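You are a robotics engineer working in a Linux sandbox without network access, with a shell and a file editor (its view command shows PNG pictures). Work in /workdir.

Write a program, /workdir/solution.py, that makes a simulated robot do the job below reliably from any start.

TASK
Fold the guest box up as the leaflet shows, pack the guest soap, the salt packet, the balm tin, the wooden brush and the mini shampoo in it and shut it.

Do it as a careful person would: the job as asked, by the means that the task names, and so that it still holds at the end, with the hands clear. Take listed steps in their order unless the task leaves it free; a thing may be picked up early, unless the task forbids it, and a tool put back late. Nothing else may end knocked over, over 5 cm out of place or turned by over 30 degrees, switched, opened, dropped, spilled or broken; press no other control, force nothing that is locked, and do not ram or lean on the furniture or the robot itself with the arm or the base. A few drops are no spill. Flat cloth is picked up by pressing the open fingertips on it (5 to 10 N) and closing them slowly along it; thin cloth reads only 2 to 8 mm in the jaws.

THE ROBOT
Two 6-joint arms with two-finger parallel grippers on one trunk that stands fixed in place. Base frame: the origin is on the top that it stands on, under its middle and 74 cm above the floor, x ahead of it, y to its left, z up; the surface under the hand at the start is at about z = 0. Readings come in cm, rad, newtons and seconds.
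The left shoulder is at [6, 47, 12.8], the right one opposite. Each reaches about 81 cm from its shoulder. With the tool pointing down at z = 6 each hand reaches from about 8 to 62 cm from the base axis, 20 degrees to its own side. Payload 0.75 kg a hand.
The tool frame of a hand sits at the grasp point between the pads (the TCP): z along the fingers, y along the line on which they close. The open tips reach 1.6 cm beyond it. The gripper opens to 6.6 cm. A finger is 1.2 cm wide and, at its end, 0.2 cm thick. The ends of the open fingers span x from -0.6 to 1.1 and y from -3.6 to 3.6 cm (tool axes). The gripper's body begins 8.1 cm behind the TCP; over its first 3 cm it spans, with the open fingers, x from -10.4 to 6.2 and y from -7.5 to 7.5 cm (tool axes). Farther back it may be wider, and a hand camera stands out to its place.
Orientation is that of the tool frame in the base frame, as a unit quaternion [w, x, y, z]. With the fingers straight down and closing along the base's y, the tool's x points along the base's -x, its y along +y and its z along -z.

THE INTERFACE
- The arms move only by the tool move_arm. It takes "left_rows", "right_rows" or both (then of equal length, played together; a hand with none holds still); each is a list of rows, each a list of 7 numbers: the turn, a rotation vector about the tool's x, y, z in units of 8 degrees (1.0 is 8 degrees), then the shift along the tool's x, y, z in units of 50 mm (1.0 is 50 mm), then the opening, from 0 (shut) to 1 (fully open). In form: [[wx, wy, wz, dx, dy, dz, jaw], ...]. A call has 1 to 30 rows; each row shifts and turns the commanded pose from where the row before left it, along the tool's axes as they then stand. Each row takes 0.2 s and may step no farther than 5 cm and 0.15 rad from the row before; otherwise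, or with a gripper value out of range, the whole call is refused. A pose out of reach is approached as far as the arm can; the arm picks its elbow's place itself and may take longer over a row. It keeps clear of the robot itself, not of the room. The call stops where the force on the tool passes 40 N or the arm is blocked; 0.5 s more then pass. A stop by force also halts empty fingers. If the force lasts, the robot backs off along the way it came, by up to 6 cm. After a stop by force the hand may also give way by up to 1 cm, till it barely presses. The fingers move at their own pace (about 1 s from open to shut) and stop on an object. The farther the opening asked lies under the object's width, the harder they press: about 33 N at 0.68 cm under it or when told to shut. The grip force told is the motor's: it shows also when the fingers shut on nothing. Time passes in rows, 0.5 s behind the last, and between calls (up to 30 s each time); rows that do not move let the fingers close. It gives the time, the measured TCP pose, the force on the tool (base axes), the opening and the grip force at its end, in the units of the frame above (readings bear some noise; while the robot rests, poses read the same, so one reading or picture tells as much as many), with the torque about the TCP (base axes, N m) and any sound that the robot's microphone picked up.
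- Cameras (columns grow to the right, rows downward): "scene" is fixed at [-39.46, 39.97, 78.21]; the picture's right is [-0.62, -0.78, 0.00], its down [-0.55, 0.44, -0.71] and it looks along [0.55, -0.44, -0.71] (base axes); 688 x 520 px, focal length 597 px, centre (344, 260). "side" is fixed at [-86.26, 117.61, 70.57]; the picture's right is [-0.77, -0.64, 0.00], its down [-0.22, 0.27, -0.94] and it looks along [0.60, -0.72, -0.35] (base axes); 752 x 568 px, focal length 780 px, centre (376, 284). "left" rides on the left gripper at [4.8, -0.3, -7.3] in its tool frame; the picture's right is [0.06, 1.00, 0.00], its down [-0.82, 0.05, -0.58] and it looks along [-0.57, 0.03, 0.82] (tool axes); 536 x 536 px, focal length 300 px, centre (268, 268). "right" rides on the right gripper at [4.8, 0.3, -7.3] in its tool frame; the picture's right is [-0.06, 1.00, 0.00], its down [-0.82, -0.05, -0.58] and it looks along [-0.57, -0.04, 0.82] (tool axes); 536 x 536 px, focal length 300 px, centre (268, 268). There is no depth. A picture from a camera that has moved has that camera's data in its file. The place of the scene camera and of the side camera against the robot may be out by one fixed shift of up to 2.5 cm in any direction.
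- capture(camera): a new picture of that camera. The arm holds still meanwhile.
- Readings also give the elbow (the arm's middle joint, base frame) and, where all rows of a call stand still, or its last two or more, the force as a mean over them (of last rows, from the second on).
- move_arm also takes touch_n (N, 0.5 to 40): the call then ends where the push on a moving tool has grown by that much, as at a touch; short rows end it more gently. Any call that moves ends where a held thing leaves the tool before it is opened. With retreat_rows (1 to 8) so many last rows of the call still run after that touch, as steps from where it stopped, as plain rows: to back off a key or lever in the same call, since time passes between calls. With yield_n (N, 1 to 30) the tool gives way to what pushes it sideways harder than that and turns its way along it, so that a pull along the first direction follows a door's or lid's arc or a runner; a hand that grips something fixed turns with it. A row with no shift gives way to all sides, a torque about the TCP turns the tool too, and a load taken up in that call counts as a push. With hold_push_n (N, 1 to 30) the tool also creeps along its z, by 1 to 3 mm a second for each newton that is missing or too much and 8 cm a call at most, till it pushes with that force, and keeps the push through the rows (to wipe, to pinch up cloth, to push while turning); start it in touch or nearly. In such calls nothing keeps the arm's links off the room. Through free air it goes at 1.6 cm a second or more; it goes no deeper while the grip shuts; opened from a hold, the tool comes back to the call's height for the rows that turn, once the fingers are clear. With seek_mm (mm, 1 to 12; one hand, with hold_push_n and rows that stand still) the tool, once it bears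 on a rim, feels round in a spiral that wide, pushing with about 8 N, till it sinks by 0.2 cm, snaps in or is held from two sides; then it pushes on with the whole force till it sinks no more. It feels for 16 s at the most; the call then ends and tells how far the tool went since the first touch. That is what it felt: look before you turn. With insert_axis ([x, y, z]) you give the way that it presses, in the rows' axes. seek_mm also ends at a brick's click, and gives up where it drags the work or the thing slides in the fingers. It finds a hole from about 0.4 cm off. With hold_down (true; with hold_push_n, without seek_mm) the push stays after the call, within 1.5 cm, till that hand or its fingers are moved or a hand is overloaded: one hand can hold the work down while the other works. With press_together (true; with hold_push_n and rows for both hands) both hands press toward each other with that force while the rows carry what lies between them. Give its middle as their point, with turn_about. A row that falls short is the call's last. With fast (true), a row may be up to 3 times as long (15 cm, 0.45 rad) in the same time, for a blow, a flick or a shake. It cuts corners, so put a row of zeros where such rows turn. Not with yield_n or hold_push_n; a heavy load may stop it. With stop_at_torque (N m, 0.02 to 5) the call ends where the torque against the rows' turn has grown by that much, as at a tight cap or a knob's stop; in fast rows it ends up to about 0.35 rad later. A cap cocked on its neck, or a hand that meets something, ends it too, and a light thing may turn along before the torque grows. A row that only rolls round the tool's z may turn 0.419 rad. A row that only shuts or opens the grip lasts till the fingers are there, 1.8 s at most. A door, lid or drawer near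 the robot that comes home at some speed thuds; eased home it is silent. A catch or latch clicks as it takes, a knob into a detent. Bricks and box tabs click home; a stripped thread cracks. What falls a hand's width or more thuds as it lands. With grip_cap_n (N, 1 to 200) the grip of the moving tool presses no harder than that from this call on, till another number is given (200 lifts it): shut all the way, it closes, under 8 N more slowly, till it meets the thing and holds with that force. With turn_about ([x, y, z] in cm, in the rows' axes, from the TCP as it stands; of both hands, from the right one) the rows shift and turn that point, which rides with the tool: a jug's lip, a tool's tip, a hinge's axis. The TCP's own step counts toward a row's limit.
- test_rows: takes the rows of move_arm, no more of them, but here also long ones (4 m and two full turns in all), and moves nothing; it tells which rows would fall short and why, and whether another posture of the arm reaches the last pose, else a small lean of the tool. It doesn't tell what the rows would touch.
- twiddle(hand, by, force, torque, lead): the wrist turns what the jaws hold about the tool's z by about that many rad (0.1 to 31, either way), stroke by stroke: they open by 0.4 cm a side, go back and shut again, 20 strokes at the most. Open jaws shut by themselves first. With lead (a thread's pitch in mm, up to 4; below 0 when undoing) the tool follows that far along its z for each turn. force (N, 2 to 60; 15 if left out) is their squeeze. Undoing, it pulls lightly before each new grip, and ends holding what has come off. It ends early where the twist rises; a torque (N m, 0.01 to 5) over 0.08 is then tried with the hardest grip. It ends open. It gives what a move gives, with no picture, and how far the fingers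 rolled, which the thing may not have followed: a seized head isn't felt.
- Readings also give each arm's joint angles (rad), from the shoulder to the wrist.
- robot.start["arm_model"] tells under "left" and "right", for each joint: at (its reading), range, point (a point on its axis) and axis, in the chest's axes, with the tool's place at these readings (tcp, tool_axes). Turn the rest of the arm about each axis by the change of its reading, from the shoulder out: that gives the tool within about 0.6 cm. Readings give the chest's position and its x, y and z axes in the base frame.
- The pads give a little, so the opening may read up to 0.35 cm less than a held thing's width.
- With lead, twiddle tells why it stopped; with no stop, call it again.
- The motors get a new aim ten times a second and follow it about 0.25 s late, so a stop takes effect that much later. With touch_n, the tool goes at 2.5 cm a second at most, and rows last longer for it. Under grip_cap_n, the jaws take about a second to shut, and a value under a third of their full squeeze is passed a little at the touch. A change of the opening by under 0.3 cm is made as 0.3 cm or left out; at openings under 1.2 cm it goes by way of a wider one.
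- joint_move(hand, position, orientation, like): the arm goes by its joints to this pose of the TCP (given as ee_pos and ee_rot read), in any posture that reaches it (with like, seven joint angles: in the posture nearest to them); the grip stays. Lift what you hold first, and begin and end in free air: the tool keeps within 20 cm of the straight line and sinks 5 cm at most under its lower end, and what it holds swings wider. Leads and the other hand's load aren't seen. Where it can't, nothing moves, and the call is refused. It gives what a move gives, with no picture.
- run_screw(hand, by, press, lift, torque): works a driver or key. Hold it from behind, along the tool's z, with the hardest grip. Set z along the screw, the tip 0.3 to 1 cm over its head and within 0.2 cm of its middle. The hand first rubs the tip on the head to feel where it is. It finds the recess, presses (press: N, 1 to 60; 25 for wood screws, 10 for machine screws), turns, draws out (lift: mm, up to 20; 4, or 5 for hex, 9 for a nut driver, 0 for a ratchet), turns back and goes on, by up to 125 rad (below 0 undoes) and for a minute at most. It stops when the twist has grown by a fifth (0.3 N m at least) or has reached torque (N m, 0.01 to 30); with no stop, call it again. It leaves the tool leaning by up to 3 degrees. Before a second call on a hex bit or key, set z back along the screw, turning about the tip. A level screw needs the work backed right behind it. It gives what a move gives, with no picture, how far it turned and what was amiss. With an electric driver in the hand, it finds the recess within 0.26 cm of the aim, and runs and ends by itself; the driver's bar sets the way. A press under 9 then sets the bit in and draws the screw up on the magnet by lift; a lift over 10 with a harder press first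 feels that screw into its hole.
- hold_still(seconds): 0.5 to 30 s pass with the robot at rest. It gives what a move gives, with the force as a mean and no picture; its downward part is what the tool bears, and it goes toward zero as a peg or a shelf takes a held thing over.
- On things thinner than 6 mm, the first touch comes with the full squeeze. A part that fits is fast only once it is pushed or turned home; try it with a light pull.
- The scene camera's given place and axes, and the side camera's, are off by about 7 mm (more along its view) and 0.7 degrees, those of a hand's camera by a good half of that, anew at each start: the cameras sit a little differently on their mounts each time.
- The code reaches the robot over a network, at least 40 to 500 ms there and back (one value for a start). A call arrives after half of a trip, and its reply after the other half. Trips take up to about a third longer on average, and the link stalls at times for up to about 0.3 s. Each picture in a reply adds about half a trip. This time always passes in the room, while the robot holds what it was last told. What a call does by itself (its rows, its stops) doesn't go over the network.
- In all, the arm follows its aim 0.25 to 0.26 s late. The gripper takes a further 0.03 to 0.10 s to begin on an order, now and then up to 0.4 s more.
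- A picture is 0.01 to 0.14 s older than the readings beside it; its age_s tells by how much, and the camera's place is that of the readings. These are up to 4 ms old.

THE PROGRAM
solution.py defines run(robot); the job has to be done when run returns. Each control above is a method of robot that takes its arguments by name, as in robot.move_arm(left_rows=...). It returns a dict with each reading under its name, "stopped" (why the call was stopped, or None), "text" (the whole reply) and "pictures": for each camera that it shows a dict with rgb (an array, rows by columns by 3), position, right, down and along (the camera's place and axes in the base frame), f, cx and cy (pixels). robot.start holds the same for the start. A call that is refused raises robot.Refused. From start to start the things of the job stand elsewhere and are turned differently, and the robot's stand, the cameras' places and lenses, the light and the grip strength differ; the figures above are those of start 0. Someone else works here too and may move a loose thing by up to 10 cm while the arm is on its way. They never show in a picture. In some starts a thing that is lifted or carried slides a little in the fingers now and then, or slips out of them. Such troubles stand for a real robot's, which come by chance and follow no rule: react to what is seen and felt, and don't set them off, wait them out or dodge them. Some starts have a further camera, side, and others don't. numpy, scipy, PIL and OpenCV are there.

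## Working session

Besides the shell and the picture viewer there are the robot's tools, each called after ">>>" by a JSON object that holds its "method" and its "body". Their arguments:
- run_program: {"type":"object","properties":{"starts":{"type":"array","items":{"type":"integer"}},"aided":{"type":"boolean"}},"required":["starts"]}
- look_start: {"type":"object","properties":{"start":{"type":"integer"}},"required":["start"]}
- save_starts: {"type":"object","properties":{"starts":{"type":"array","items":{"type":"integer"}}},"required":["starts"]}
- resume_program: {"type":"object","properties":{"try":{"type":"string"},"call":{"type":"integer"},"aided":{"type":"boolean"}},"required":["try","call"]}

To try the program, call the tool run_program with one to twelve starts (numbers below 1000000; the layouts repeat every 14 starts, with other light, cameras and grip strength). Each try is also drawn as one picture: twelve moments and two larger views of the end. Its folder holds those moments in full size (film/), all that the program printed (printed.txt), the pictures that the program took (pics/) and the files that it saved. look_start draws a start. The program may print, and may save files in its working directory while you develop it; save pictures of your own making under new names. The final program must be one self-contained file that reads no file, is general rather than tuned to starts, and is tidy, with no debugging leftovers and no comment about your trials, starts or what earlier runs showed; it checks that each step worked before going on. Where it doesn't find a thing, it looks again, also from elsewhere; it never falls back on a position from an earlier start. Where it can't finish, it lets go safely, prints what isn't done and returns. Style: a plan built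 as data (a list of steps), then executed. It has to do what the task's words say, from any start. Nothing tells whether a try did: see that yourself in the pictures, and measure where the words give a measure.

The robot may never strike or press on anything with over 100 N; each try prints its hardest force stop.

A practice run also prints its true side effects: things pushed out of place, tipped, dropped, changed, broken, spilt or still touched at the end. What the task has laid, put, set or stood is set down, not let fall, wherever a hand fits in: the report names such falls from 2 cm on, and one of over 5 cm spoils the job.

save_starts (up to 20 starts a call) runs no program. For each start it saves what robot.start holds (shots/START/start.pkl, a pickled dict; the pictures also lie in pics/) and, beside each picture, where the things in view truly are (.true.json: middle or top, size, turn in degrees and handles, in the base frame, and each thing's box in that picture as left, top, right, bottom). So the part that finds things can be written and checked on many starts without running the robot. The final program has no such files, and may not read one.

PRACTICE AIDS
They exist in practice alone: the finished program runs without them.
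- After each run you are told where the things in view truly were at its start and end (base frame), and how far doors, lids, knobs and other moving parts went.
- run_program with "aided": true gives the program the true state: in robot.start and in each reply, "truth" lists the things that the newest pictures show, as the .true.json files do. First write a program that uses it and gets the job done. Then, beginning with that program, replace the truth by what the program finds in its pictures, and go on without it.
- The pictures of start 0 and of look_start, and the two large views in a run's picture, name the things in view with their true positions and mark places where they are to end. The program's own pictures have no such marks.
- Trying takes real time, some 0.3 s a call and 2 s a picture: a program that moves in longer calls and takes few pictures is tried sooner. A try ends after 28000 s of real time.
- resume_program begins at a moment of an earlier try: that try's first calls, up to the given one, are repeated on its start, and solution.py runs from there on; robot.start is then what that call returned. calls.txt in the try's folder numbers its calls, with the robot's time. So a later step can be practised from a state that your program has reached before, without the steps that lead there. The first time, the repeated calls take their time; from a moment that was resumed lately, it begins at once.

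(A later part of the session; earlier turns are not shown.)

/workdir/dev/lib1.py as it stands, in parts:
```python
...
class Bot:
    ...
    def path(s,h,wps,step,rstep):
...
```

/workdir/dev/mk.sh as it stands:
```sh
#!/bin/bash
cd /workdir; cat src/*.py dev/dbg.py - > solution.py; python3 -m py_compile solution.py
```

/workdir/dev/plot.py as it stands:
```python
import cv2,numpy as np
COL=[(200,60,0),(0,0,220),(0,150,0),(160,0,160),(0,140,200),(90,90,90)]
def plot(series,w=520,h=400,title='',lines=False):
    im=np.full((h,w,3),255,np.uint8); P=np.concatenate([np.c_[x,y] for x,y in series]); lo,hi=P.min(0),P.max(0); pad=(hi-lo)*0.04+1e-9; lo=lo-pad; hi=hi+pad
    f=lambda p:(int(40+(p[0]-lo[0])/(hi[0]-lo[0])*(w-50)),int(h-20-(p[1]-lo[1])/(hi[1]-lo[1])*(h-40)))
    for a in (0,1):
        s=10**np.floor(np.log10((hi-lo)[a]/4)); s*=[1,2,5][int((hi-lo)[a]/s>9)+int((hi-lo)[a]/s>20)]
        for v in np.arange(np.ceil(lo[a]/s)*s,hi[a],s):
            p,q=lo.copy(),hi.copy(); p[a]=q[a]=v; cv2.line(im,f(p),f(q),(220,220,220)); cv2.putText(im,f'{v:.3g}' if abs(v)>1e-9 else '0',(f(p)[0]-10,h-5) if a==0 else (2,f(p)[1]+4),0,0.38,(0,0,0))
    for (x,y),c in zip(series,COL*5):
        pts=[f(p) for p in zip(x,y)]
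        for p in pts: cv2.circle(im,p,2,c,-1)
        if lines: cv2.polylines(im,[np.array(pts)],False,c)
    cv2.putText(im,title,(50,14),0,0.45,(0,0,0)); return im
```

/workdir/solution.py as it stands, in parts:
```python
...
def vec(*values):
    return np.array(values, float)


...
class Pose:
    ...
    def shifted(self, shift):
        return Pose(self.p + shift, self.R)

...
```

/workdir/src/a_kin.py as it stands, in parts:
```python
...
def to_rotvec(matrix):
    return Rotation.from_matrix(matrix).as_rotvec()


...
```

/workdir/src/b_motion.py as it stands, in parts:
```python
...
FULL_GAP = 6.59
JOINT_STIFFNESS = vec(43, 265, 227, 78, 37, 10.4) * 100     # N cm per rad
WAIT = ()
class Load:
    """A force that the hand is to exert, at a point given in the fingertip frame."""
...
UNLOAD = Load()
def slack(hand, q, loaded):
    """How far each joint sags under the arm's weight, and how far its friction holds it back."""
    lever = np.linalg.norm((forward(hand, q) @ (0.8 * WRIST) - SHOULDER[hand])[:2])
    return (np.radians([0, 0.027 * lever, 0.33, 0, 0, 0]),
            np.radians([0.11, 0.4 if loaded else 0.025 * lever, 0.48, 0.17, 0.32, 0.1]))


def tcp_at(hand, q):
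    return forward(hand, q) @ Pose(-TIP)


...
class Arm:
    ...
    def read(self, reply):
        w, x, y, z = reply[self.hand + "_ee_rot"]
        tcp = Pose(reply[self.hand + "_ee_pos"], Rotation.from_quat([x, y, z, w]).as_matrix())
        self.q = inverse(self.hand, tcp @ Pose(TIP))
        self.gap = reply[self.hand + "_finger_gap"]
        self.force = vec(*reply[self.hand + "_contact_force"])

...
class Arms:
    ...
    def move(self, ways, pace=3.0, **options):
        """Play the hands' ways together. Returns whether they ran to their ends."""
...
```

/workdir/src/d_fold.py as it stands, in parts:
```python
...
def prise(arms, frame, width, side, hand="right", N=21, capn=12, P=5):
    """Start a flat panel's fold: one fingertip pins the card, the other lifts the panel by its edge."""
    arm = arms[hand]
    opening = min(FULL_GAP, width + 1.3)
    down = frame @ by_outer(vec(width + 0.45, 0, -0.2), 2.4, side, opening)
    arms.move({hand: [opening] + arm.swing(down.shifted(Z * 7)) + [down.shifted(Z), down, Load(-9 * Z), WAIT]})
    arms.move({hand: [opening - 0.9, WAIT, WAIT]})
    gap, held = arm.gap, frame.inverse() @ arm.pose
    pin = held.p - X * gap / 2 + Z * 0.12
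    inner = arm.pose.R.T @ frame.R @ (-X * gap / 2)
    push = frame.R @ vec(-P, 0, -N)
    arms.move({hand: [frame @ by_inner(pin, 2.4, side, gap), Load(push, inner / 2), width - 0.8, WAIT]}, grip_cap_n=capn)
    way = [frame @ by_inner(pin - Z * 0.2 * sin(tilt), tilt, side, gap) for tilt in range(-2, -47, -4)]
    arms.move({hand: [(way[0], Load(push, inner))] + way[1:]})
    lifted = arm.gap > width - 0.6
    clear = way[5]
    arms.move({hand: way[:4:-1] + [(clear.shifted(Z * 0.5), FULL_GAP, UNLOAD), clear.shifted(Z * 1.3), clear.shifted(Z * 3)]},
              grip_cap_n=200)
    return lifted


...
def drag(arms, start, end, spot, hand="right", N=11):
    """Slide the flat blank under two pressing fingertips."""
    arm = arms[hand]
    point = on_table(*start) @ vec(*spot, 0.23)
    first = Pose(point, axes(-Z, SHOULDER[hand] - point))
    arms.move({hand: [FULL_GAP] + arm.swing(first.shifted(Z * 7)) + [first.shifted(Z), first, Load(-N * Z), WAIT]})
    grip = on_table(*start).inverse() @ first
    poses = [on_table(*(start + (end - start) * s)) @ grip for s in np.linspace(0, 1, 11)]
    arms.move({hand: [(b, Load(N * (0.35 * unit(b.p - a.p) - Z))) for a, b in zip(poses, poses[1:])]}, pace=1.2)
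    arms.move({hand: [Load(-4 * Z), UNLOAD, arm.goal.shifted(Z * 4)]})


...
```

>>> {"method": "resume_program", "body": {"try": "007_start0", "call": 25, "aided": true}}

```text
start 0: the program ran to its end; ended at 107 s after 10 calls; force stops 0; side effects: guest box is still touched; guest box right side is still touched; picture: runs/033_start0/film.png
truly, at the start (base frame, cm): guest box middle [6.9, -17.6, 0.2], turned -6.0 degrees; guest soap middle [36.8, -44.6, 1.1], turned 117.0 degrees; guest box inside top [6.9, -17.5, 0.3], turned -6.0 degrees; salt packet middle [38.5, 27.4, 1.1], turned -124.0 degrees; balm tin middle [25.6, -33.0, 1.0], turned 54.0 degrees; wooden brush middle [4.0, 30.7, 1.1], turned 99.0 degrees; mini shampoo middle [23.2, 28.4, 1.1], turned -113.0 degrees; guest box leaflet middle [38.9, -0.6, 13.3], turned -77.0 degrees; guest box right lid wing middle [20.5, 4.6, 0.2], turned to 0.0 degrees (shut 90.0, open 0.0); guest box right side middle [19.2, -18.9, 0.2], turned to 0.0 degrees (shut 90.0, open 0.0); guest box right front ear middle [18.0, -30.6, 0.2], turned to -0.0 degrees (shut 90.0, open 0.0); guest box right back ear middle [20.3, -7.2, 0.2], turned to 0.0 degrees (shut 90.0, open 0.0); guest box lid flap middle [10.3, 16.2, 0.2], turned to 0.0 degrees (shut 90.0, open 0.0); guest box lid middle [9.2, 5.4, 0.2], turned to 0.0 degrees (shut 90.0, open 0.0); pocket tissue pack middle [54.0, 37.0, 5.3], turned -98.0 degrees; guest box front wall middle [5.7, -29.4, 0.2], turned to -0.0 degrees (shut 90.0, open 0.0)
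truly, at the end (base frame, cm): guest box middle [5.4, -22.6, 0.2], turned -3.0 degrees; guest soap middle [36.8, -44.6, 1.1], turned 117.0 degrees; guest box inside top [5.4, -22.5, 0.3], turned -3.0 degrees; salt packet middle [38.5, 27.4, 1.1], turned -124.0 degrees; balm tin middle [25.6, -33.0, 1.0], turned 54.0 degrees; wooden brush middle [4.0, 30.7, 1.1], turned 99.0 degrees; mini shampoo middle [23.2, 28.4, 1.1], turned -113.0 degrees; guest box right side middle [17.5, -23.3, 0.9], turned to 16.9 degrees (shut 90.0, open 0.0); guest box right back ear middle [18.2, -11.6, 0.9], turned to 0.1 degrees (shut 90.0, open 0.0); guest box right front ear middle [16.9, -35.0, 0.9], turned to 0.0 degrees (shut 90.0, open 0.0); guest box back wall middle [6.0, -10.8, 0.2], turned to 0.1 degrees (shut 90.0, open 0.0); guest box front wall middle [4.7, -34.4, 0.2], turned to 0.9 degrees (shut 90.0, open 0.0); guest box wall top middle [4.5, -37.4, 0.2], turned to -0.1 degrees (shut 90.0, open 0.0); guest box inner wall middle [4.4, -40.3, 0.3], turned to -0.0 degrees (shut 90.0, open 0.0); guest box left side middle [-6.9, -21.9, 0.2], turned to 0.1 degrees (shut 90.0, open 0.0); guest box right lid wing middle [17.9, 0.2, 0.2], turned to 0.1 degrees (shut 90.0, open 0.0)
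truly, parts that move: guest box right lid wing turns from 90 (shut) to 0 (open) degrees: 0 at the start, 0 to 0.1 on the way, 0.1 at the end; guest box right side turns from 90 (shut) to 0 (open) degrees: 0 at the start, 0 to 49.1 on the way, 16.9 at the end; guest box right front ear turns from 90 (shut) to 0 (open) degrees: -0 at the start, -0 to -0 on the way, 0 at the end; guest box right back ear turns from 90 (shut) to 0 (open) degrees: 0 at the start, 0 to 0.1 on the way, 0.1 at the end; guest box lid flap turns from 90 (shut) to 0 (open) degrees: 0 at the start, 0 to 0 on the way, 0 at the end; guest box lid turns from 90 (shut) to 0 (open) degrees: 0 at the start, 0 to 0 on the way, 0 at the end; guest box front wall turns from 90 (shut) to 0 (open) degrees: -0 at the start, -0 to 0.9 on the way, 0.9 at the end; guest box wall top turns from 90 (shut) to 0 (open) degrees: -0 at the start, -0.1 to -0 on the way, -0.1 at the end
```

```bash
cd /workdir && cut -c1-200 runs/033_start0/log.txt
```

```text
#3 88s r at 7.0 -17.8 0.2 err 0.1 -0.2 -0.0 F 1 -1 17 gap 6.57 0 | 6.9 -17.6 -6 
#4 90s r at 6.5 -23.9 0.2 err -0.0 -0.4 -0.0 F -0 8 12 gap 6.59 0 | 6.4 -22.9 -4 
#5 92s r at 6.5 -23.5 4.2 err -0.0 -0.0 -0.0 F -0 0 -1 gap 6.59 0 | 6.4 -22.9 -4 
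#6 95s r at 2.5 0.0 0.1 err 0.1 0.0 0.1 F 0 1 2 gap 6.59 0 | 6.4 -22.9 -4 
#7 96s r at 2.5 -0.0 0.0 err 0.0 -0.0 0.1 F 0 -1 1 gap 5.7 0 | 6.4 -22.9 -4 
#8 102s r at 2.0 -0.0 -0.1 err -0.5 -0.0 -0.1 F 9 1 19 gap 5.6 9 | 6.1 -22.9 -3 
#9 105s r at 0.9 0.3 2.0 err -0.7 0.3 -0.3 F 10 -12 36 gap 5.26 9 | 5.9 -22.7 -3 RS=49
   !! ['stopped in row 2 (right hand): the held thing left the tool; the commanded pose is now the measured one']
#10 106s r at 0.6 0.4 1.7 err 0.0 0.0 0.0 F -2 -2 10 gap 4.46 0 | 5.4 -22.6 -3 FW=1 RS=17
FAIL stopped
```

```bash
cd /workdir && cat > dev/fitkp.py <<'EOF'
import sys,pickle,glob; sys.path.insert(0,'dev')
exec(open('src/a_kin.py').read()); exec(open('src/b_motion.py').read())
from plot import *
R=[r for g in sys.argv[1:] for f in sorted(glob.glob(f'runs/{g}/rec.pkl')) for r in pickle.load(open(f,'rb')) if len(r)>5]
D=[]
for h,q,w,s,F,M in R:
    T=tcp_at(h,q); J=np.array([np.r_[(tcp_at(h,q+e*1e-5).p-T.p)/100,to_rotvec(tcp_at(h,q+e*1e-5).R@T.R.T)]/1e-5 for e in np.eye(6)])
    D.append([*np.degrees(s-q+slack(h,q,0)[0]),*(-J@np.r_[F,M]),np.linalg.norm(F)])
D=np.array(D); a=D[:,12]>6
P=[plot([(D[a,j],D[a,6+j]),(D[~a,j],D[~a,6+j])],340,280,title=f'j{j} kp={57.3*(D[a,6+j]@D[a,j])/(D[a,j]@D[a,j]):.0f}') for j in range(6)]
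cv2.imwrite('tmp/a.png',np.vstack([np.hstack(P[:3]),np.hstack(P[3:])]))
EOF
python3 dev/fitkp.py '03[1-3]*'
```

```text
(no output)
```

View /workdir/tmp/a.png

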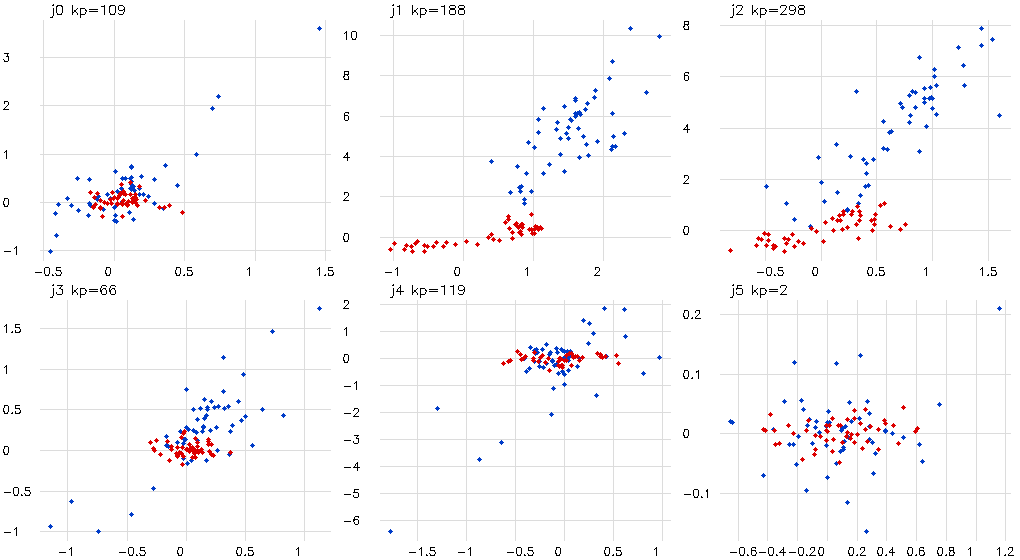

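```bash
cd /workdir && python3 - <<'EOF'
s=open('src/b_motion.py').read()
s=s.replace('vec(43, 265, 227, 78, 37, 10.4)','vec(150, 225, 280, 75, 200, 10)')
open('src/b_motion.py','w').write(s)
s=open('src/d_fold.py').read()
s=s.replace("[down.shifted(Z), down, Load(-9 * Z), WAIT]","[down.shifted(Z), down.shifted(-0.25 * Z), WAIT, down, Load(-9 * Z)]")
s=s.replace("[first.shifted(Z), first, Load(-N * Z), WAIT]","[first.shifted(Z), first.shifted(-0.2 * Z), WAIT, first, Load(-N * Z)]")
s=s.replace("arms.move({hand: way[:4:-1] + [(clear.shifted(Z * 0.5), FULL_GAP, UNLOAD), clear.shifted(Z * 1.3), clear.shifted(Z * 3)]},",
"arms.move({hand: [(way[-1].shifted(Z * 0.5), FULL_GAP, UNLOAD), way[-2].shifted(Z * 0.8), clear.shifted(Z * 1.3), clear.shifted(Z * 3)]},")
open('src/d_fold.py','w').write(s)
EOF
sed -n '/^def experiment/,$p' solution.py > tmp/exp.py; dev/mk.sh < tmp/exp.py
```

```text
(no output)
```

>>> {"method": "resume_program", "body": {"try": "007_start0", "call": 25, "aided": true}}

```text
start 0: the program ran to its end; ended at 232 s after 54 calls; force stops 0; side effects: guest box lid is still touched; picture: runs/034_start0/film.png
truly, at the start (base frame, cm): guest box middle [6.9, -17.6, 0.2], turned -6.0 degrees; guest soap middle [36.8, -44.6, 1.1], turned 117.0 degrees; guest box inside top [6.9, -17.5, 0.3], turned -6.0 degrees; salt packet middle [38.5, 27.4, 1.1], turned -124.0 degrees; balm tin middle [25.6, -33.0, 1.0], turned 54.0 degrees; wooden brush middle [4.0, 30.7, 1.1], turned 99.0 degrees; mini shampoo middle [23.2, 28.4, 1.1], turned -113.0 degrees; guest box leaflet middle [38.9, -0.6, 13.3], turned -77.0 degrees; guest box right lid wing middle [20.5, 4.6, 0.2], turned to 0.0 degrees (shut 90.0, open 0.0); guest box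 right side middle [19.2, -18.9, 0.2], turned to 0.0 degrees (shut 90.0, open 0.0); guest box right front ear middle [18.0, -30.6, 0.2], turned to -0.0 degrees (shut 90.0, open 0.0); guest box right back ear middle [20.3, -7.2, 0.2], turned to 0.0 degrees (shut 90.0, open 0.0); guest box lid flap middle [10.3, 16.2, 0.2], turned to 0.0 degrees (shut 90.0, open 0.0); guest box lid middle [9.2, 5.4, 0.2], turned to 0.0 degrees (shut 90.0, open 0.0); pocket tissue pack middle [54.0, 37.0, 5.3], turned -98.0 degrees; guest box front wall middle [5.7, -29.4, 0.2], turned to -0.0 degrees (shut 90.0, open 0.0)
truly, at the end (base frame, cm): guest box middle [5.8, -21.8, 0.2], turned -6.0 degrees; guest soap middle [36.8, -44.6, 1.1], turned 117.0 degrees; guest box inside top [5.8, -21.7, 0.4], turned -6.0 degrees; salt packet middle [38.5, 27.4, 1.1], turned -124.0 degrees; balm tin middle [25.6, -33.0, 1.0], turned 54.0 degrees; wooden brush middle [4.0, 30.7, 1.1], turned 99.0 degrees; mini shampoo middle [23.2, 28.4, 1.1], turned -113.0 degrees; guest box right lid wing middle [19.4, 0.3, 0.2], turned to 0.2 degrees (shut 90.0, open 0.0); guest box lid flap middle [9.3, 12.0, 0.2], turned to 0.3 degrees (shut 90.0, open 0.0); guest box left back ear middle [-3.6, -9.0, 2.7], turned to -1.0 degrees (shut 90.0, open 0.0); guest box lid middle [8.2, 1.2, 0.2], turned to 0.9 degrees (shut 90.0, open 0.0); guest box back wall middle [7.0, -10.1, 0.2], turned to -1.2 degrees (shut 90.0, open 0.0); guest box left lid wing middle [-3.0, 2.7, 0.2], turned to 0.4 degrees (shut 90.0, open 0.0); guest box left side middle [-4.7, -20.7, 2.7], turned to 69.9 degrees (shut 90.0, open 0.0); guest box right back ear middle [17.4, -11.2, 2.8], turned to 0.6 degrees (shut 90.0, open 0.0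); guest box right side middle [16.2, -22.9, 2.7], turned to 70.8 degrees (shut 90.0, open 0.0)
truly, parts that move: guest box right lid wing turns from 90 (shut) to 0 (open) degrees: 0 at the start, 0 to 0.2 on the way, 0.2 at the end; guest box right side turns from 90 (shut) to 0 (open) degrees: 0 at the start, 0 to 137.9 on the way, 70.8 at the end; guest box right front ear turns from 90 (shut) to 0 (open) degrees: -0 at the start, -2 to 11 on the way, -1 at the end; guest box right back ear turns from 90 (shut) to 0 (open) degrees: 0 at the start, -2 to 11.3 on the way, 0.6 at the end; guest box lid flap turns from 90 (shut) to 0 (open) degrees: 0 at the start, 0 to 0.3 on the way, 0.3 at the end; guest box lid turns from 90 (shut) to 0 (open) degrees: 0 at the start, 0 to 2.2 on the way, 0.9 at the end; guest box front wall turns from 90 (shut) to 0 (open) degrees: -0 at the start, -3 to 0.5 on the way, 0.5 at the end; guest box wall top turns from 90 (shut) to 0 (open) degrees: -0 at the start, -0 to 1.3 on the way, 0.5 at the end
```

```bash
cd /workdir && cut -c1-200 runs/034_start0/log.txt
```

```text
#3 88s r at 7.0 -17.8 0.2 err 0.0 -0.2 -0.0 F 2 -2 7 gap 6.57 0 | 6.9 -17.6 -6 
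#4 90s r at 6.5 -23.5 0.2 err -0.0 0.0 -0.0 F -1 7 11 gap 6.59 0 | 6.5 -22.3 -5 
#5 92s r at 6.5 -23.5 4.3 err -0.0 0.0 0.1 F -0 0 -1 gap 6.59 0 | 6.5 -22.3 -5 
#6 95s r at 2.4 -0.2 -0.0 err -0.1 -0.2 0.0 F 0 0 1 gap 6.59 0 | 6.5 -22.3 -5 
#7 96s r at 2.4 -0.2 -0.0 err -0.1 -0.2 0.0 F 0 -1 0 gap 5.7 0 | 6.5 -22.3 -5 
#8 103s r at 2.2 -0.3 -0.1 err -0.1 -0.1 -0.0 F 5 3 14 gap 5.57 9 | 6.5 -22.3 -5 
#9 106s r at 1.2 -0.6 1.8 err -0.3 -0.3 -0.5 F 3 1 8 gap 4.56 0 | 6.1 -22.4 -5 RS=13
#10 108s r at 2.2 -0.2 4.3 err -0.0 0.0 0.1 F -1 0 -1 gap 6.55 0 | 5.7 -22.3 -5 RS=13
#11 111s r at 2.4 -0.1 -0.0 err -0.0 -0.1 0.0 F 0 1 0 gap 6.55 0 | 5.7 -22.3 -5 RS=13
#12 112s r at 2.3 -0.1 -0.1 err -0.1 -0.1 0.0 F -1 0 1 gap 5.66 0 | 5.8 -22.3 -5 RS=13
#13 119s r at 2.2 -0.2 -0.1 err -0.2 -0.1 -0.0 F 6 4 16 gap 5.4 10 | 5.7 -22.3 -5 RS=13
#14 123s r at 1.3 -0.4 1.9 err -0.2 -0.2 -0.3 F 3 -3 10 gap 4.73 9 | 5.4 -22.3 -6 RS=62
#15 125s r at 2.1 -0.0 4.2 err -0.1 0.1 0.0 F -0 0 -3 gap 6.59 0 | 5.4 -22.3 -6 RS=28
#16 128s r at 3.6 0.0 1.5 err 0.1 0.0 0.1 F 1 1 2 gap 3.59 0 | 5.4 -22.3 -6 RS=28
#17 130s r at 1.7 0.0 3.4 err 0.3 0.0 0.3 F 3 1 5 gap 0.21 32 | 5.3 -22.3 -6 RS=62
#18 134s r at -2.7 0.3 2.6 err -0.0 0.3 0.4 F 2 -3 7 gap 0.19 33 | 5.8 -22.1 -7 RBE=-2 RFE=-2 RS=138
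#19 138s r at 0.7 -0.1 8.5 err 0.1 -0.1 0.1 F -0 0 -2 gap 2.98 0 | 5.7 -22.1 -7 RBE=-1 RFE=-1 RS=70
#20 143s r at 2.4 0.0 -0.1 err -0.1 0.0 -0.0 F 3 -2 8 gap 6.59 0 | 5.7 -22.1 -7 RS=70
#21 144s r at 2.4 0.0 -0.1 err -0.1 0.0 -0.0 F 0 -1 6 gap 5.85 6 | 5.7 -22.1 -7 RS=70
#22 150s r at 2.3 0.1 -0.0 err -0.1 0.0 0.0 F 7 -3 19 gap 5.81 10 | 5.8 -22.1 -7 RS=70
#23 154s r at 1.0 0.3 1.8 err -0.5 0.3 -0.6 F -1 -3 8 gap 4.41 0 | 5.9 -22.2 -6 LS=8 RBE=-1 RS=70
#24 156s r at 2.2 -0.1 4.3 err 0.0 -0.1 0.0 F 1 1 -2 gap 6.59 0 | 5.9 -22.2 -6 LS=8 RS=70
#25 159s r at 2.4 0.2 -0.1 err -0.0 0.2 -0.0 F 1 1 8 gap 6.59 0 | 5.9 -22.2 -6 LS=8 RS=70
#26 160s r at 2.3 0.1 -0.1 err -0.1 0.1 -0.0 F -2 1 5 gap 5.78 3 | 6.0 -22.2 -6 LS=8 RS=70
#27 166s r at 2.3 0.2 -0.1 err -0.0 0.0 0.0 F 6 -2 20 gap 5.74 10 | 6.0 -22.3 -6 LS=8 RS=70
#28 170s r at 1.2 0.5 2.0 err -0.2 0.3 -0.3 F 5 -2 13 gap 4.92 10 | 6.5 -22.4 -5 LS=56 RS=70
#29 172s r at 2.1 0.1 4.3 err -0.1 -0.0 0.1 F 0 -0 -2 gap 6.59 0 | 6.5 -22.4 -5 LS=24 RS=70
#30 175s r at 3.5 -0.1 1.4 err 0.0 -0.1 0.1 F 0 -0 1 gap 3.59 0 | 6.5 -22.4 -5 LS=24 RS=70
#31 177s r at 1.5 -0.0 3.5 err 0.1 -0.0 0.4 F 3 -2 5 gap 0.21 33 | 7.1 -22.4 -5 LS=62 RS=70
#32 181s r at -2.7 -0.3 2.7 err -0.1 -0.3 0.5 F -1 4 9 gap 0.19 33 | 6.4 -22.1 -5 LBE=-2 LFE=-2 LS=138 RBE=-1 RS=70
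#33 186s r at 0.7 0.0 8.5 err 0.1 0.0 0.2 F -1 0 -2 gap 2.98 0 | 6.5 -22.1 -5 LBE=-1 LFE=-1 LS=71 RBE=-1 RS=70
#34 cap scene | 6.5 -22.1 -5 LBE=-1 LFE=-1 LS=71 RBE=-1 RS=70
#35 191s l at 7.3 28.1 0.5 err -0.2 0.1 -0.1 F 1 -1 12 gap 0.0 26 | 6.5 -22.1 -5 LBE=-1 LFE=-1 LS=71 RBE=-1
#36 194s r at -14.2 -12.3 3.6 err 0.1 -0.3 0.4 F 0 0 1 gap 1.99 0 | 6.5 -22.1 -5 LFE=-1 LS=71 RBE=-1
#37 195s r at -10.8 -12.2 3.4 err -0.1 -0.2 0.2 F -3 0 0 gap 5.11 0 | 6.8 -22.2 -4 tilt 1 FW=-3 IW=1 LFE=13 LS=108 RBE=-1 WT=1
#38 197s r at -10.2 -8.8 3.5 err -0.3 0.0 0.3 F -1 -3 0 gap 6.54 0 | 7.6 -22.4 -3 IW=1 LFE=1 LS=117 RBE=-1 WT=1
#39 199s r at -9.1 -5.8 3.4 err -0.2 0.1 0.2 F -1 -3 1 gap 2.09 0 | 7.7 -22.4 -3 IW=1 LBE=-1 LFE=1 LS=106 WT=1
#40 200s r at -9.7 -5.5 3.3 err -0.1 0.1 0.1 F 1 -3 -0 gap 0.0 24 | 7.7 -22.4 -3 LBE=-1 LFE=1 LS=87 RBE=-1 WT=1
#41 203s r at -9.8 -11.1 9.1 err 0.1 -0.0 0.1 F -0 -0 -2 gap 6.48 0 | 9.3 -22.8 0 LS=71 RBE=-1 WT=1
#42 207s r at 14.2 -12.1 3.5 err -0.0 -0.1 0.3 F 1 0 2 gap 1.96 0 | 9.3 -22.8 0 IW=1 RBE=-1 RFE=-1 RS=70 WT=1
#43 209s r at 10.8 -12.2 3.3 err 0.1 -0.1 0.1 F 4 2 -0 gap 5.04 0 | 9.1 -22.8 0 FW=-2 IW=1 RBE=-1 RFE=11 RS=107 WT=1
#44 210s r at 10.2 -9.1 3.3 err 0.3 -0.2 0.1 F 2 -4 2 gap 6.44 0 | 8.0 -22.5 -2 IW=1 RBE=-1 RFE=1 RS=112
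#45 212s r at 9.2 -5.9 3.3 err 0.3 0.0 0.1 F 0 -4 1 gap 2.03 0 | 8.0 -22.5 -2 IW=1 RBE=-1 RFE=1 RS=101
#46 213s r at 9.9 -5.5 3.3 err 0.2 0.1 0.1 F -2 -1 0 gap 0.0 26 | 8.0 -22.5 -2 IW=1 RBE=-1 RFE=1 RS=81
#47 216s r at 9.9 -11.2 9.0 err 0.1 -0.1 -0.0 F 1 -0 -1 gap 6.48 0 | 7.1 -22.2 -3 IW=1 RBE=-1 RFE=1 RS=70
#48 220s r at 14.3 11.9 3.3 err 0.0 -0.1 0.1 F -1 1 1 gap 1.99 0 | 7.1 -22.2 -3 RBE=-1 RFE=1 RS=70
#49 222s r at 11.1 11.9 3.2 err 0.4 -0.1 0.0 F 3 5 1 gap 5.09 0 | 7.1 -22.2 -3 tilt 1 BW=-3 LBE=-1 L=2 RBE=11 RS=110
#50 223s r at 10.2 9.0 3.3 err 0.3 0.2 0.1 F 3 3 1 gap 6.5 0 | 6.2 -22.0 -5 LBE=-1 RBE=1 RFE=-1 RS=126
#51 225s r at 9.0 6.0 3.3 err 0.1 0.1 0.1 F 1 5 0 gap 2.13 0 | 6.1 -22.0 -5 LBE=-1 RBE=1 RFE=-1 RS=111
#52 226s r at 9.7 5.7 3.3 err 0.1 0.1 0.1 F 1 3 -0 gap 0.0 26 | 6.1 -22.0 -5 RBE=1 RFE=-1 RS=92
#53 229s r at 10.0 11.0 9.0 err 0.1 0.0 0.0 F -1 -1 -2 gap 6.55 0 | 5.8 -21.8 -6 BW=-1 LBE=-1 L=1 RS=71
   !! ["right hand out of reach, approached as far as the arm can: row 7 (row 7: the arm would meet the robot's body; short by 0.4 cm and 0.0 rad)"]
#54 232s r at -5.4 14.1 8.7 err 0.0 0.0 0.0 F -1 2 1 gap 2.01 0 | 5.8 -21.8 -6 BW=-1 LBE=-1 LS=70 L=1 RS=71
FAIL stopped
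```

```bash
cd /workdir && ls && cat src/a_kin.py src/b_motion.py
```

```text
__pycache__
dev
pics
runs
shots
solution.py
src
start0
tmp
import cv2
import numpy as np
from scipy.ndimage import map_coordinates
from scipy.optimize import least_squares
from scipy.spatial.transform import Rotation

# Lengths are in cm. Angles are in degrees, except joint angles and rotation vectors.

HANDS = ("left", "right")


# ---------------------------------------------------------------- geometry

def vec(*values):
    return np.array(values, float)


def unit(v):
    v = np.asarray(v, float)
    return v / np.linalg.norm(v)


def sin(angle):
    return np.sin(np.radians(angle))


def cos(angle):
    return np.cos(np.radians(angle))


def wrap(angle, period=360.0):
    return (angle + period / 2) % period - period / 2


def heading(v):
    return np.degrees(np.arctan2(v[1], v[0]))


def from_rotvec(v):
    return cv2.Rodrigues(np.asarray(v, float))[0]


def to_rotvec(matrix):
    return Rotation.from_matrix(matrix).as_rotvec()


def turn(axis, angle):
    return from_rotvec(unit(axis) * np.radians(angle))


X, Y, Z = np.eye(3)


class Pose:
    """A rigid transform: a place p and a matrix of axes R."""

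    def __init__(self, p=(0, 0, 0), R=np.eye(3)):
        self.p, self.R = np.array(p, float), R

    def __matmul__(self, other):
        if isinstance(other, Pose):
            return Pose(self.p + self.R @ other.p, self.R @ other.R)
        return np.asarray(other, float) @ self.R.T + self.p

    def inverse(self):
        return Pose(-self.R.T @ self.p, self.R.T)

    def shifted(self, shift):
        return Pose(self.p + shift, self.R)

    def toward(self, other, share):
        spin = from_rotvec(to_rotvec(self.R.T @ other.R) * share)
        return Pose(self.p + (other.p - self.p) * share, self.R @ spin)


def on_table(x, y, yaw):
    return Pose((x, y, 0), turn(Z, yaw))


def hinged(point, axis, angle):
    R = turn(axis, angle)
    return Pose(point - R @ point, R)


def axes(along, camera_side):
    """Tool axes with the fingers pointing along one direction and the camera on a given side."""
    z = unit(along)
    y = unit(np.cross(z, camera_side))
    return np.column_stack([np.cross(y, z), y, z])


# ---------------------------------------------------------------- arm kinematics

SHOULDER = {"left": vec(6, 47, 12.82), "right": vec(6, -47, 12.82)}
UPPER_ARM, FOREARM = vec(5.955, 0, 30), 30.0
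TIP = vec(0.35, 0, 1.6)                 # the middle between the fingertips, from the TCP
WRIST = vec(0, 0, -20) - TIP            # the wrist's centre, from that middle
FLANGE = np.column_stack([-Z, Y, X])
JOINT_LOW = vec(-3.0, -1.8, 0.25, -3.0, -1.8, -3.0)
JOINT_HIGH = vec(3.0, 1.2, 3.08, 3.0, 2.17, 3.0)


def arm_chain(hand, q):
    """The elbow's place and the fingertip pose at these joint angles."""
    waist = from_rotvec(Z * q[0])
    elbow = SHOULDER[hand] + waist @ from_rotvec(Y * q[1]) @ UPPER_ARM
    fore = waist @ from_rotvec(Y * (q[1] + q[2] - np.pi / 2))
    R = fore @ from_rotvec(X * q[3]) @ from_rotvec(Y * q[4]) @ from_rotvec(X * q[5]) @ FLANGE
    return elbow, Pose(elbow + fore[:, 0] * FOREARM - R @ WRIST, R)


def forward(hand, q):
    return arm_chain(hand, q)[1]


def inverse(hand, pose):
    """Joint angles for a fingertip pose; out of reach, those of the stretched arm."""
    w = pose @ WRIST - SHOULDER[hand]
    upper = np.linalg.norm(UPPER_ARM)
    reach = np.clip(np.linalg.norm(w), 2, upper + FOREARM - 1e-6)
    lift = np.arccos((upper ** 2 + reach ** 2 - FOREARM ** 2) / (2 * upper * reach))
    bend = np.arccos((reach ** 2 - upper ** 2 - FOREARM ** 2) / (2 * upper * FOREARM))
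    rise = np.arctan2(w[2], np.hypot(w[0], w[1])) + lift
    waist = np.arctan2(w[1], w[0])
    shoulder = np.arctan2(UPPER_ARM[2], UPPER_ARM[0]) - rise
    M = (from_rotvec(Z * waist) @ from_rotvec(Y * (bend - rise))).T @ pose.R @ FLANGE.T
    return vec(waist, shoulder, np.pi / 2 - shoulder - rise + bend, np.arctan2(M[1, 0], -M[2, 0]),
               np.arccos(np.clip(M[0, 0], -1, 1)), np.arctan2(M[0, 1], M[0, 2]))


MOUNT = {"left": Pose((4.8, -0.3, -7.3) - TIP, from_rotvec((-0.490, -0.462, 1.459))),
         "right": Pose((4.8, 0.3, -7.3) - TIP, from_rotvec((-0.469, -0.498, 1.574)))}
ERROR_SPREAD = np.r_[np.radians([0.8, 0.6, 0.8, 3, 3, 3]), [0.7, 0.7, 0.5], np.radians([0.3] * 3),
                     [0.7] * 3, np.radians([0.25] * 3)]


class Calibration:
    """How an arm differs from its readings: joint offsets, its base's place, its camera's mount."""

    def __init__(self, hand, values=np.zeros(18)):
        self.hand, self.values = hand, values
        self.offsets = values[:6]
        tilt = from_rotvec(values[9:12])
        self.base = Pose(SHOULDER[hand] - tilt @ SHOULDER[hand] + values[6:9], tilt)
        self.mount = Pose(MOUNT[hand].p + values[12:15], from_rotvec(values[15:]) @ MOUNT[hand].R)

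    def pose(self, q):
        return self.base @ forward(self.hand, q + self.offsets)

    def joints(self, pose):
        return inverse(self.hand, self.base.inverse() @ pose) - self.offsets

    def camera(self, q):
        return self.pose(q) @ self.mount


# ---------------------------------------------------------------- motion

class Failure(Exception):
    """A step did not work."""


FULL_GAP = 6.59
JOINT_STIFFNESS = vec(150, 225, 280, 75, 200, 10) * 100     # N cm per rad
WAIT = ()


class Load:
    """A force that the hand is to exert, at a point given in the fingertip frame."""

    def __init__(self, force=(0, 0, 0), point=(0, 0, 0)):
        self.force, self.point = vec(*force), vec(*point)

    def deflection(self, hand, q):
        here = forward(hand, q) @ self.point
        levers = np.array([forward(hand, q + 1e-5 * e) @ self.point - here for e in np.eye(6)]) / 1e-5
        return levers @ self.force / JOINT_STIFFNESS


UNLOAD = Load()


def slack(hand, q, loaded):
    """How far each joint sags under the arm's weight, and how far its friction holds it back."""
    lever = np.linalg.norm((forward(hand, q) @ (0.8 * WRIST) - SHOULDER[hand])[:2])
    return (np.radians([0, 0.027 * lever, 0.33, 0, 0, 0]),
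            np.radians([0.11, 0.4 if loaded else 0.025 * lever, 0.48, 0.17, 0.32, 0.1]))


def tcp_at(hand, q):
    return forward(hand, q) @ Pose(-TIP)


def rows_between(a, b, pace, spin=0.115):
    travel = max(np.linalg.norm(a.p - b.p), np.linalg.norm(a @ -TIP - b @ -TIP))
    return max(1, int(np.ceil(max(travel / pace, np.linalg.norm(to_rotvec(a.R.T @ b.R)) / spin))))


class Arm:
    def __init__(self, hand, reply):
        self.hand = hand
        self.model = Calibration(hand)
        self.read(reply)
        self.jaw = self.gap
        self.resume()

    def read(self, reply):
        w, x, y, z = reply[self.hand + "_ee_rot"]
        tcp = Pose(reply[self.hand + "_ee_pos"], Rotation.from_quat([x, y, z, w]).as_matrix())
        self.q = inverse(self.hand, tcp @ Pose(TIP))
        self.gap = reply[self.hand + "_finger_gap"]
        self.force = vec(*reply[self.hand + "_contact_force"])

    def resume(self):
        """Take the measured posture as the commanded one, as the robot does after a stop."""
        self.sent, self.wanted, self.trend, self.load = self.q, self.q, np.zeros(6), UNLOAD

    @property
    def pose(self):
        return self.model.pose(self.q)

    @property
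    def goal(self):
        return self.model.pose(self.wanted)

    def reaches(self, pose, margin=0.0):
        q = self.model.joints(pose)
        return bool(np.all(q > JOINT_LOW + margin) and np.all(q < JOINT_HIGH - margin))

    def rows_to(self, q, jaw, load):
        """The rows that lead to q. Each joint is sent on by what sag, friction and the load take away."""
        sag, friction = slack(self.hand, q, load is not UNLOAD)
        if load is not self.load and q is self.wanted:
            self.trend = np.zeros(6)
        self.trend = np.clip(self.trend + (q - self.wanted) / np.radians(0.1), -1, 1)
        before = tcp_at(self.hand, self.sent)
        self.wanted, self.jaw, self.load = q, jaw, load
        self.sent = q - sag + friction * self.trend + load.deflection(self.hand, q)
        after = tcp_at(self.hand, self.sent)
        poses = [before.toward(after, s) for s in np.linspace(0, 1, rows_between(before, after, 4.8, 0.145) + 1)]
        steps = [a.inverse() @ b for a, b in zip(poses, poses[1:])]
        return [np.r_[np.degrees(to_rotvec(step.R)) / 8, step.p / 5, np.clip(jaw / FULL_GAP, 0, 1)].tolist()
                for step in steps]

    def track(self, way, pace):
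        """A way lists poses, jaw openings, loads, or tuples of these. Gives (joints, jaw, load) for each row."""
        pose, q, jaw, load, track = self.goal, self.wanted, self.jaw, self.load, []
        for station in way:
            postures = [q]
            for part in station if isinstance(station, tuple) else (station,):
                if isinstance(part, Load):
                    load = part
                elif isinstance(part, Pose):
                    between = [pose.toward(part, s) for s in np.linspace(0, 1, rows_between(pose, part, pace) + 1)[1:]]
                    if not all(map(self.reaches, between)):
                        raise Failure(f"the {self.hand} hand cannot reach {part.p.round(1)} {self.model.joints(part).round(2)}")
                    pose, postures = part, [self.model.joints(p) for p in between]
                else:
                    jaw = part
            track += [(posture, jaw, load) for posture in postures]
            q = postures[-1]
        return track

    def swing(self, pose):
        """A way to the pose that is straight in the joints, and so within reach all along."""
        start, end = self.wanted, self.model.joints(pose)
        fine = [self.model.pose(start + (end - start) * s) for s in np.linspace(0, 1, 121)]
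        way = [fine[0]]
        for here, ahead in zip(fine[1:], fine[2:]):
            if rows_between(way[-1], ahead, 3.0) > 1:
                way.append(here)
        return way[1:] + [pose]


class Arms:
    """Both arms, moved by true fingertip poses."""

    def __init__(self, robot):
        self.robot = robot
        self.arm = {hand: Arm(hand, robot.start) for hand in HANDS}
        self.reply = robot.start

    def __getitem__(self, hand):
        return self.arm[hand]

    def note(self, reply):
        self.reply = reply
        for arm in self.arm.values():
            arm.read(reply)

    def anchor(self, hand):
        """Rows are relative; this fixes the commanded pose that they start from."""
        tcp = tcp_at(hand, self.arm[hand].sent)
        x, y, z, w = Rotation.from_matrix(tcp.R).as_quat().tolist()
        self.note(self.robot.joint_move(hand=hand, position=tcp.p.tolist(), orientation=[w, x, y, z]))

    def move(self, ways, pace=3.0, **options):
        """Play the hands' ways together. Returns whether they ran to their ends."""
        tracks = {hand: self.arm[hand].track(way, pace) for hand, way in ways.items()}
        rows = {hand: [row for state in track for row in self.arm[hand].rows_to(*state)] for hand, track in tracks.items()}
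        length = max(map(len, rows.values()))
        for own in rows.values():
            own += [[0.0] * 6 + own[-1][6:]] * (length - len(own))
        for first in range(0, length, 30):
            self.note(self.robot.move_arm(**{hand + "_rows": own[first:first + 30] for hand, own in rows.items()}, **options))
            if self.reply["stopped"] or "out of reach" in self.reply["text"]:
                for hand in ways:
                    self.arm[hand].resume()
                return False
        return True
```

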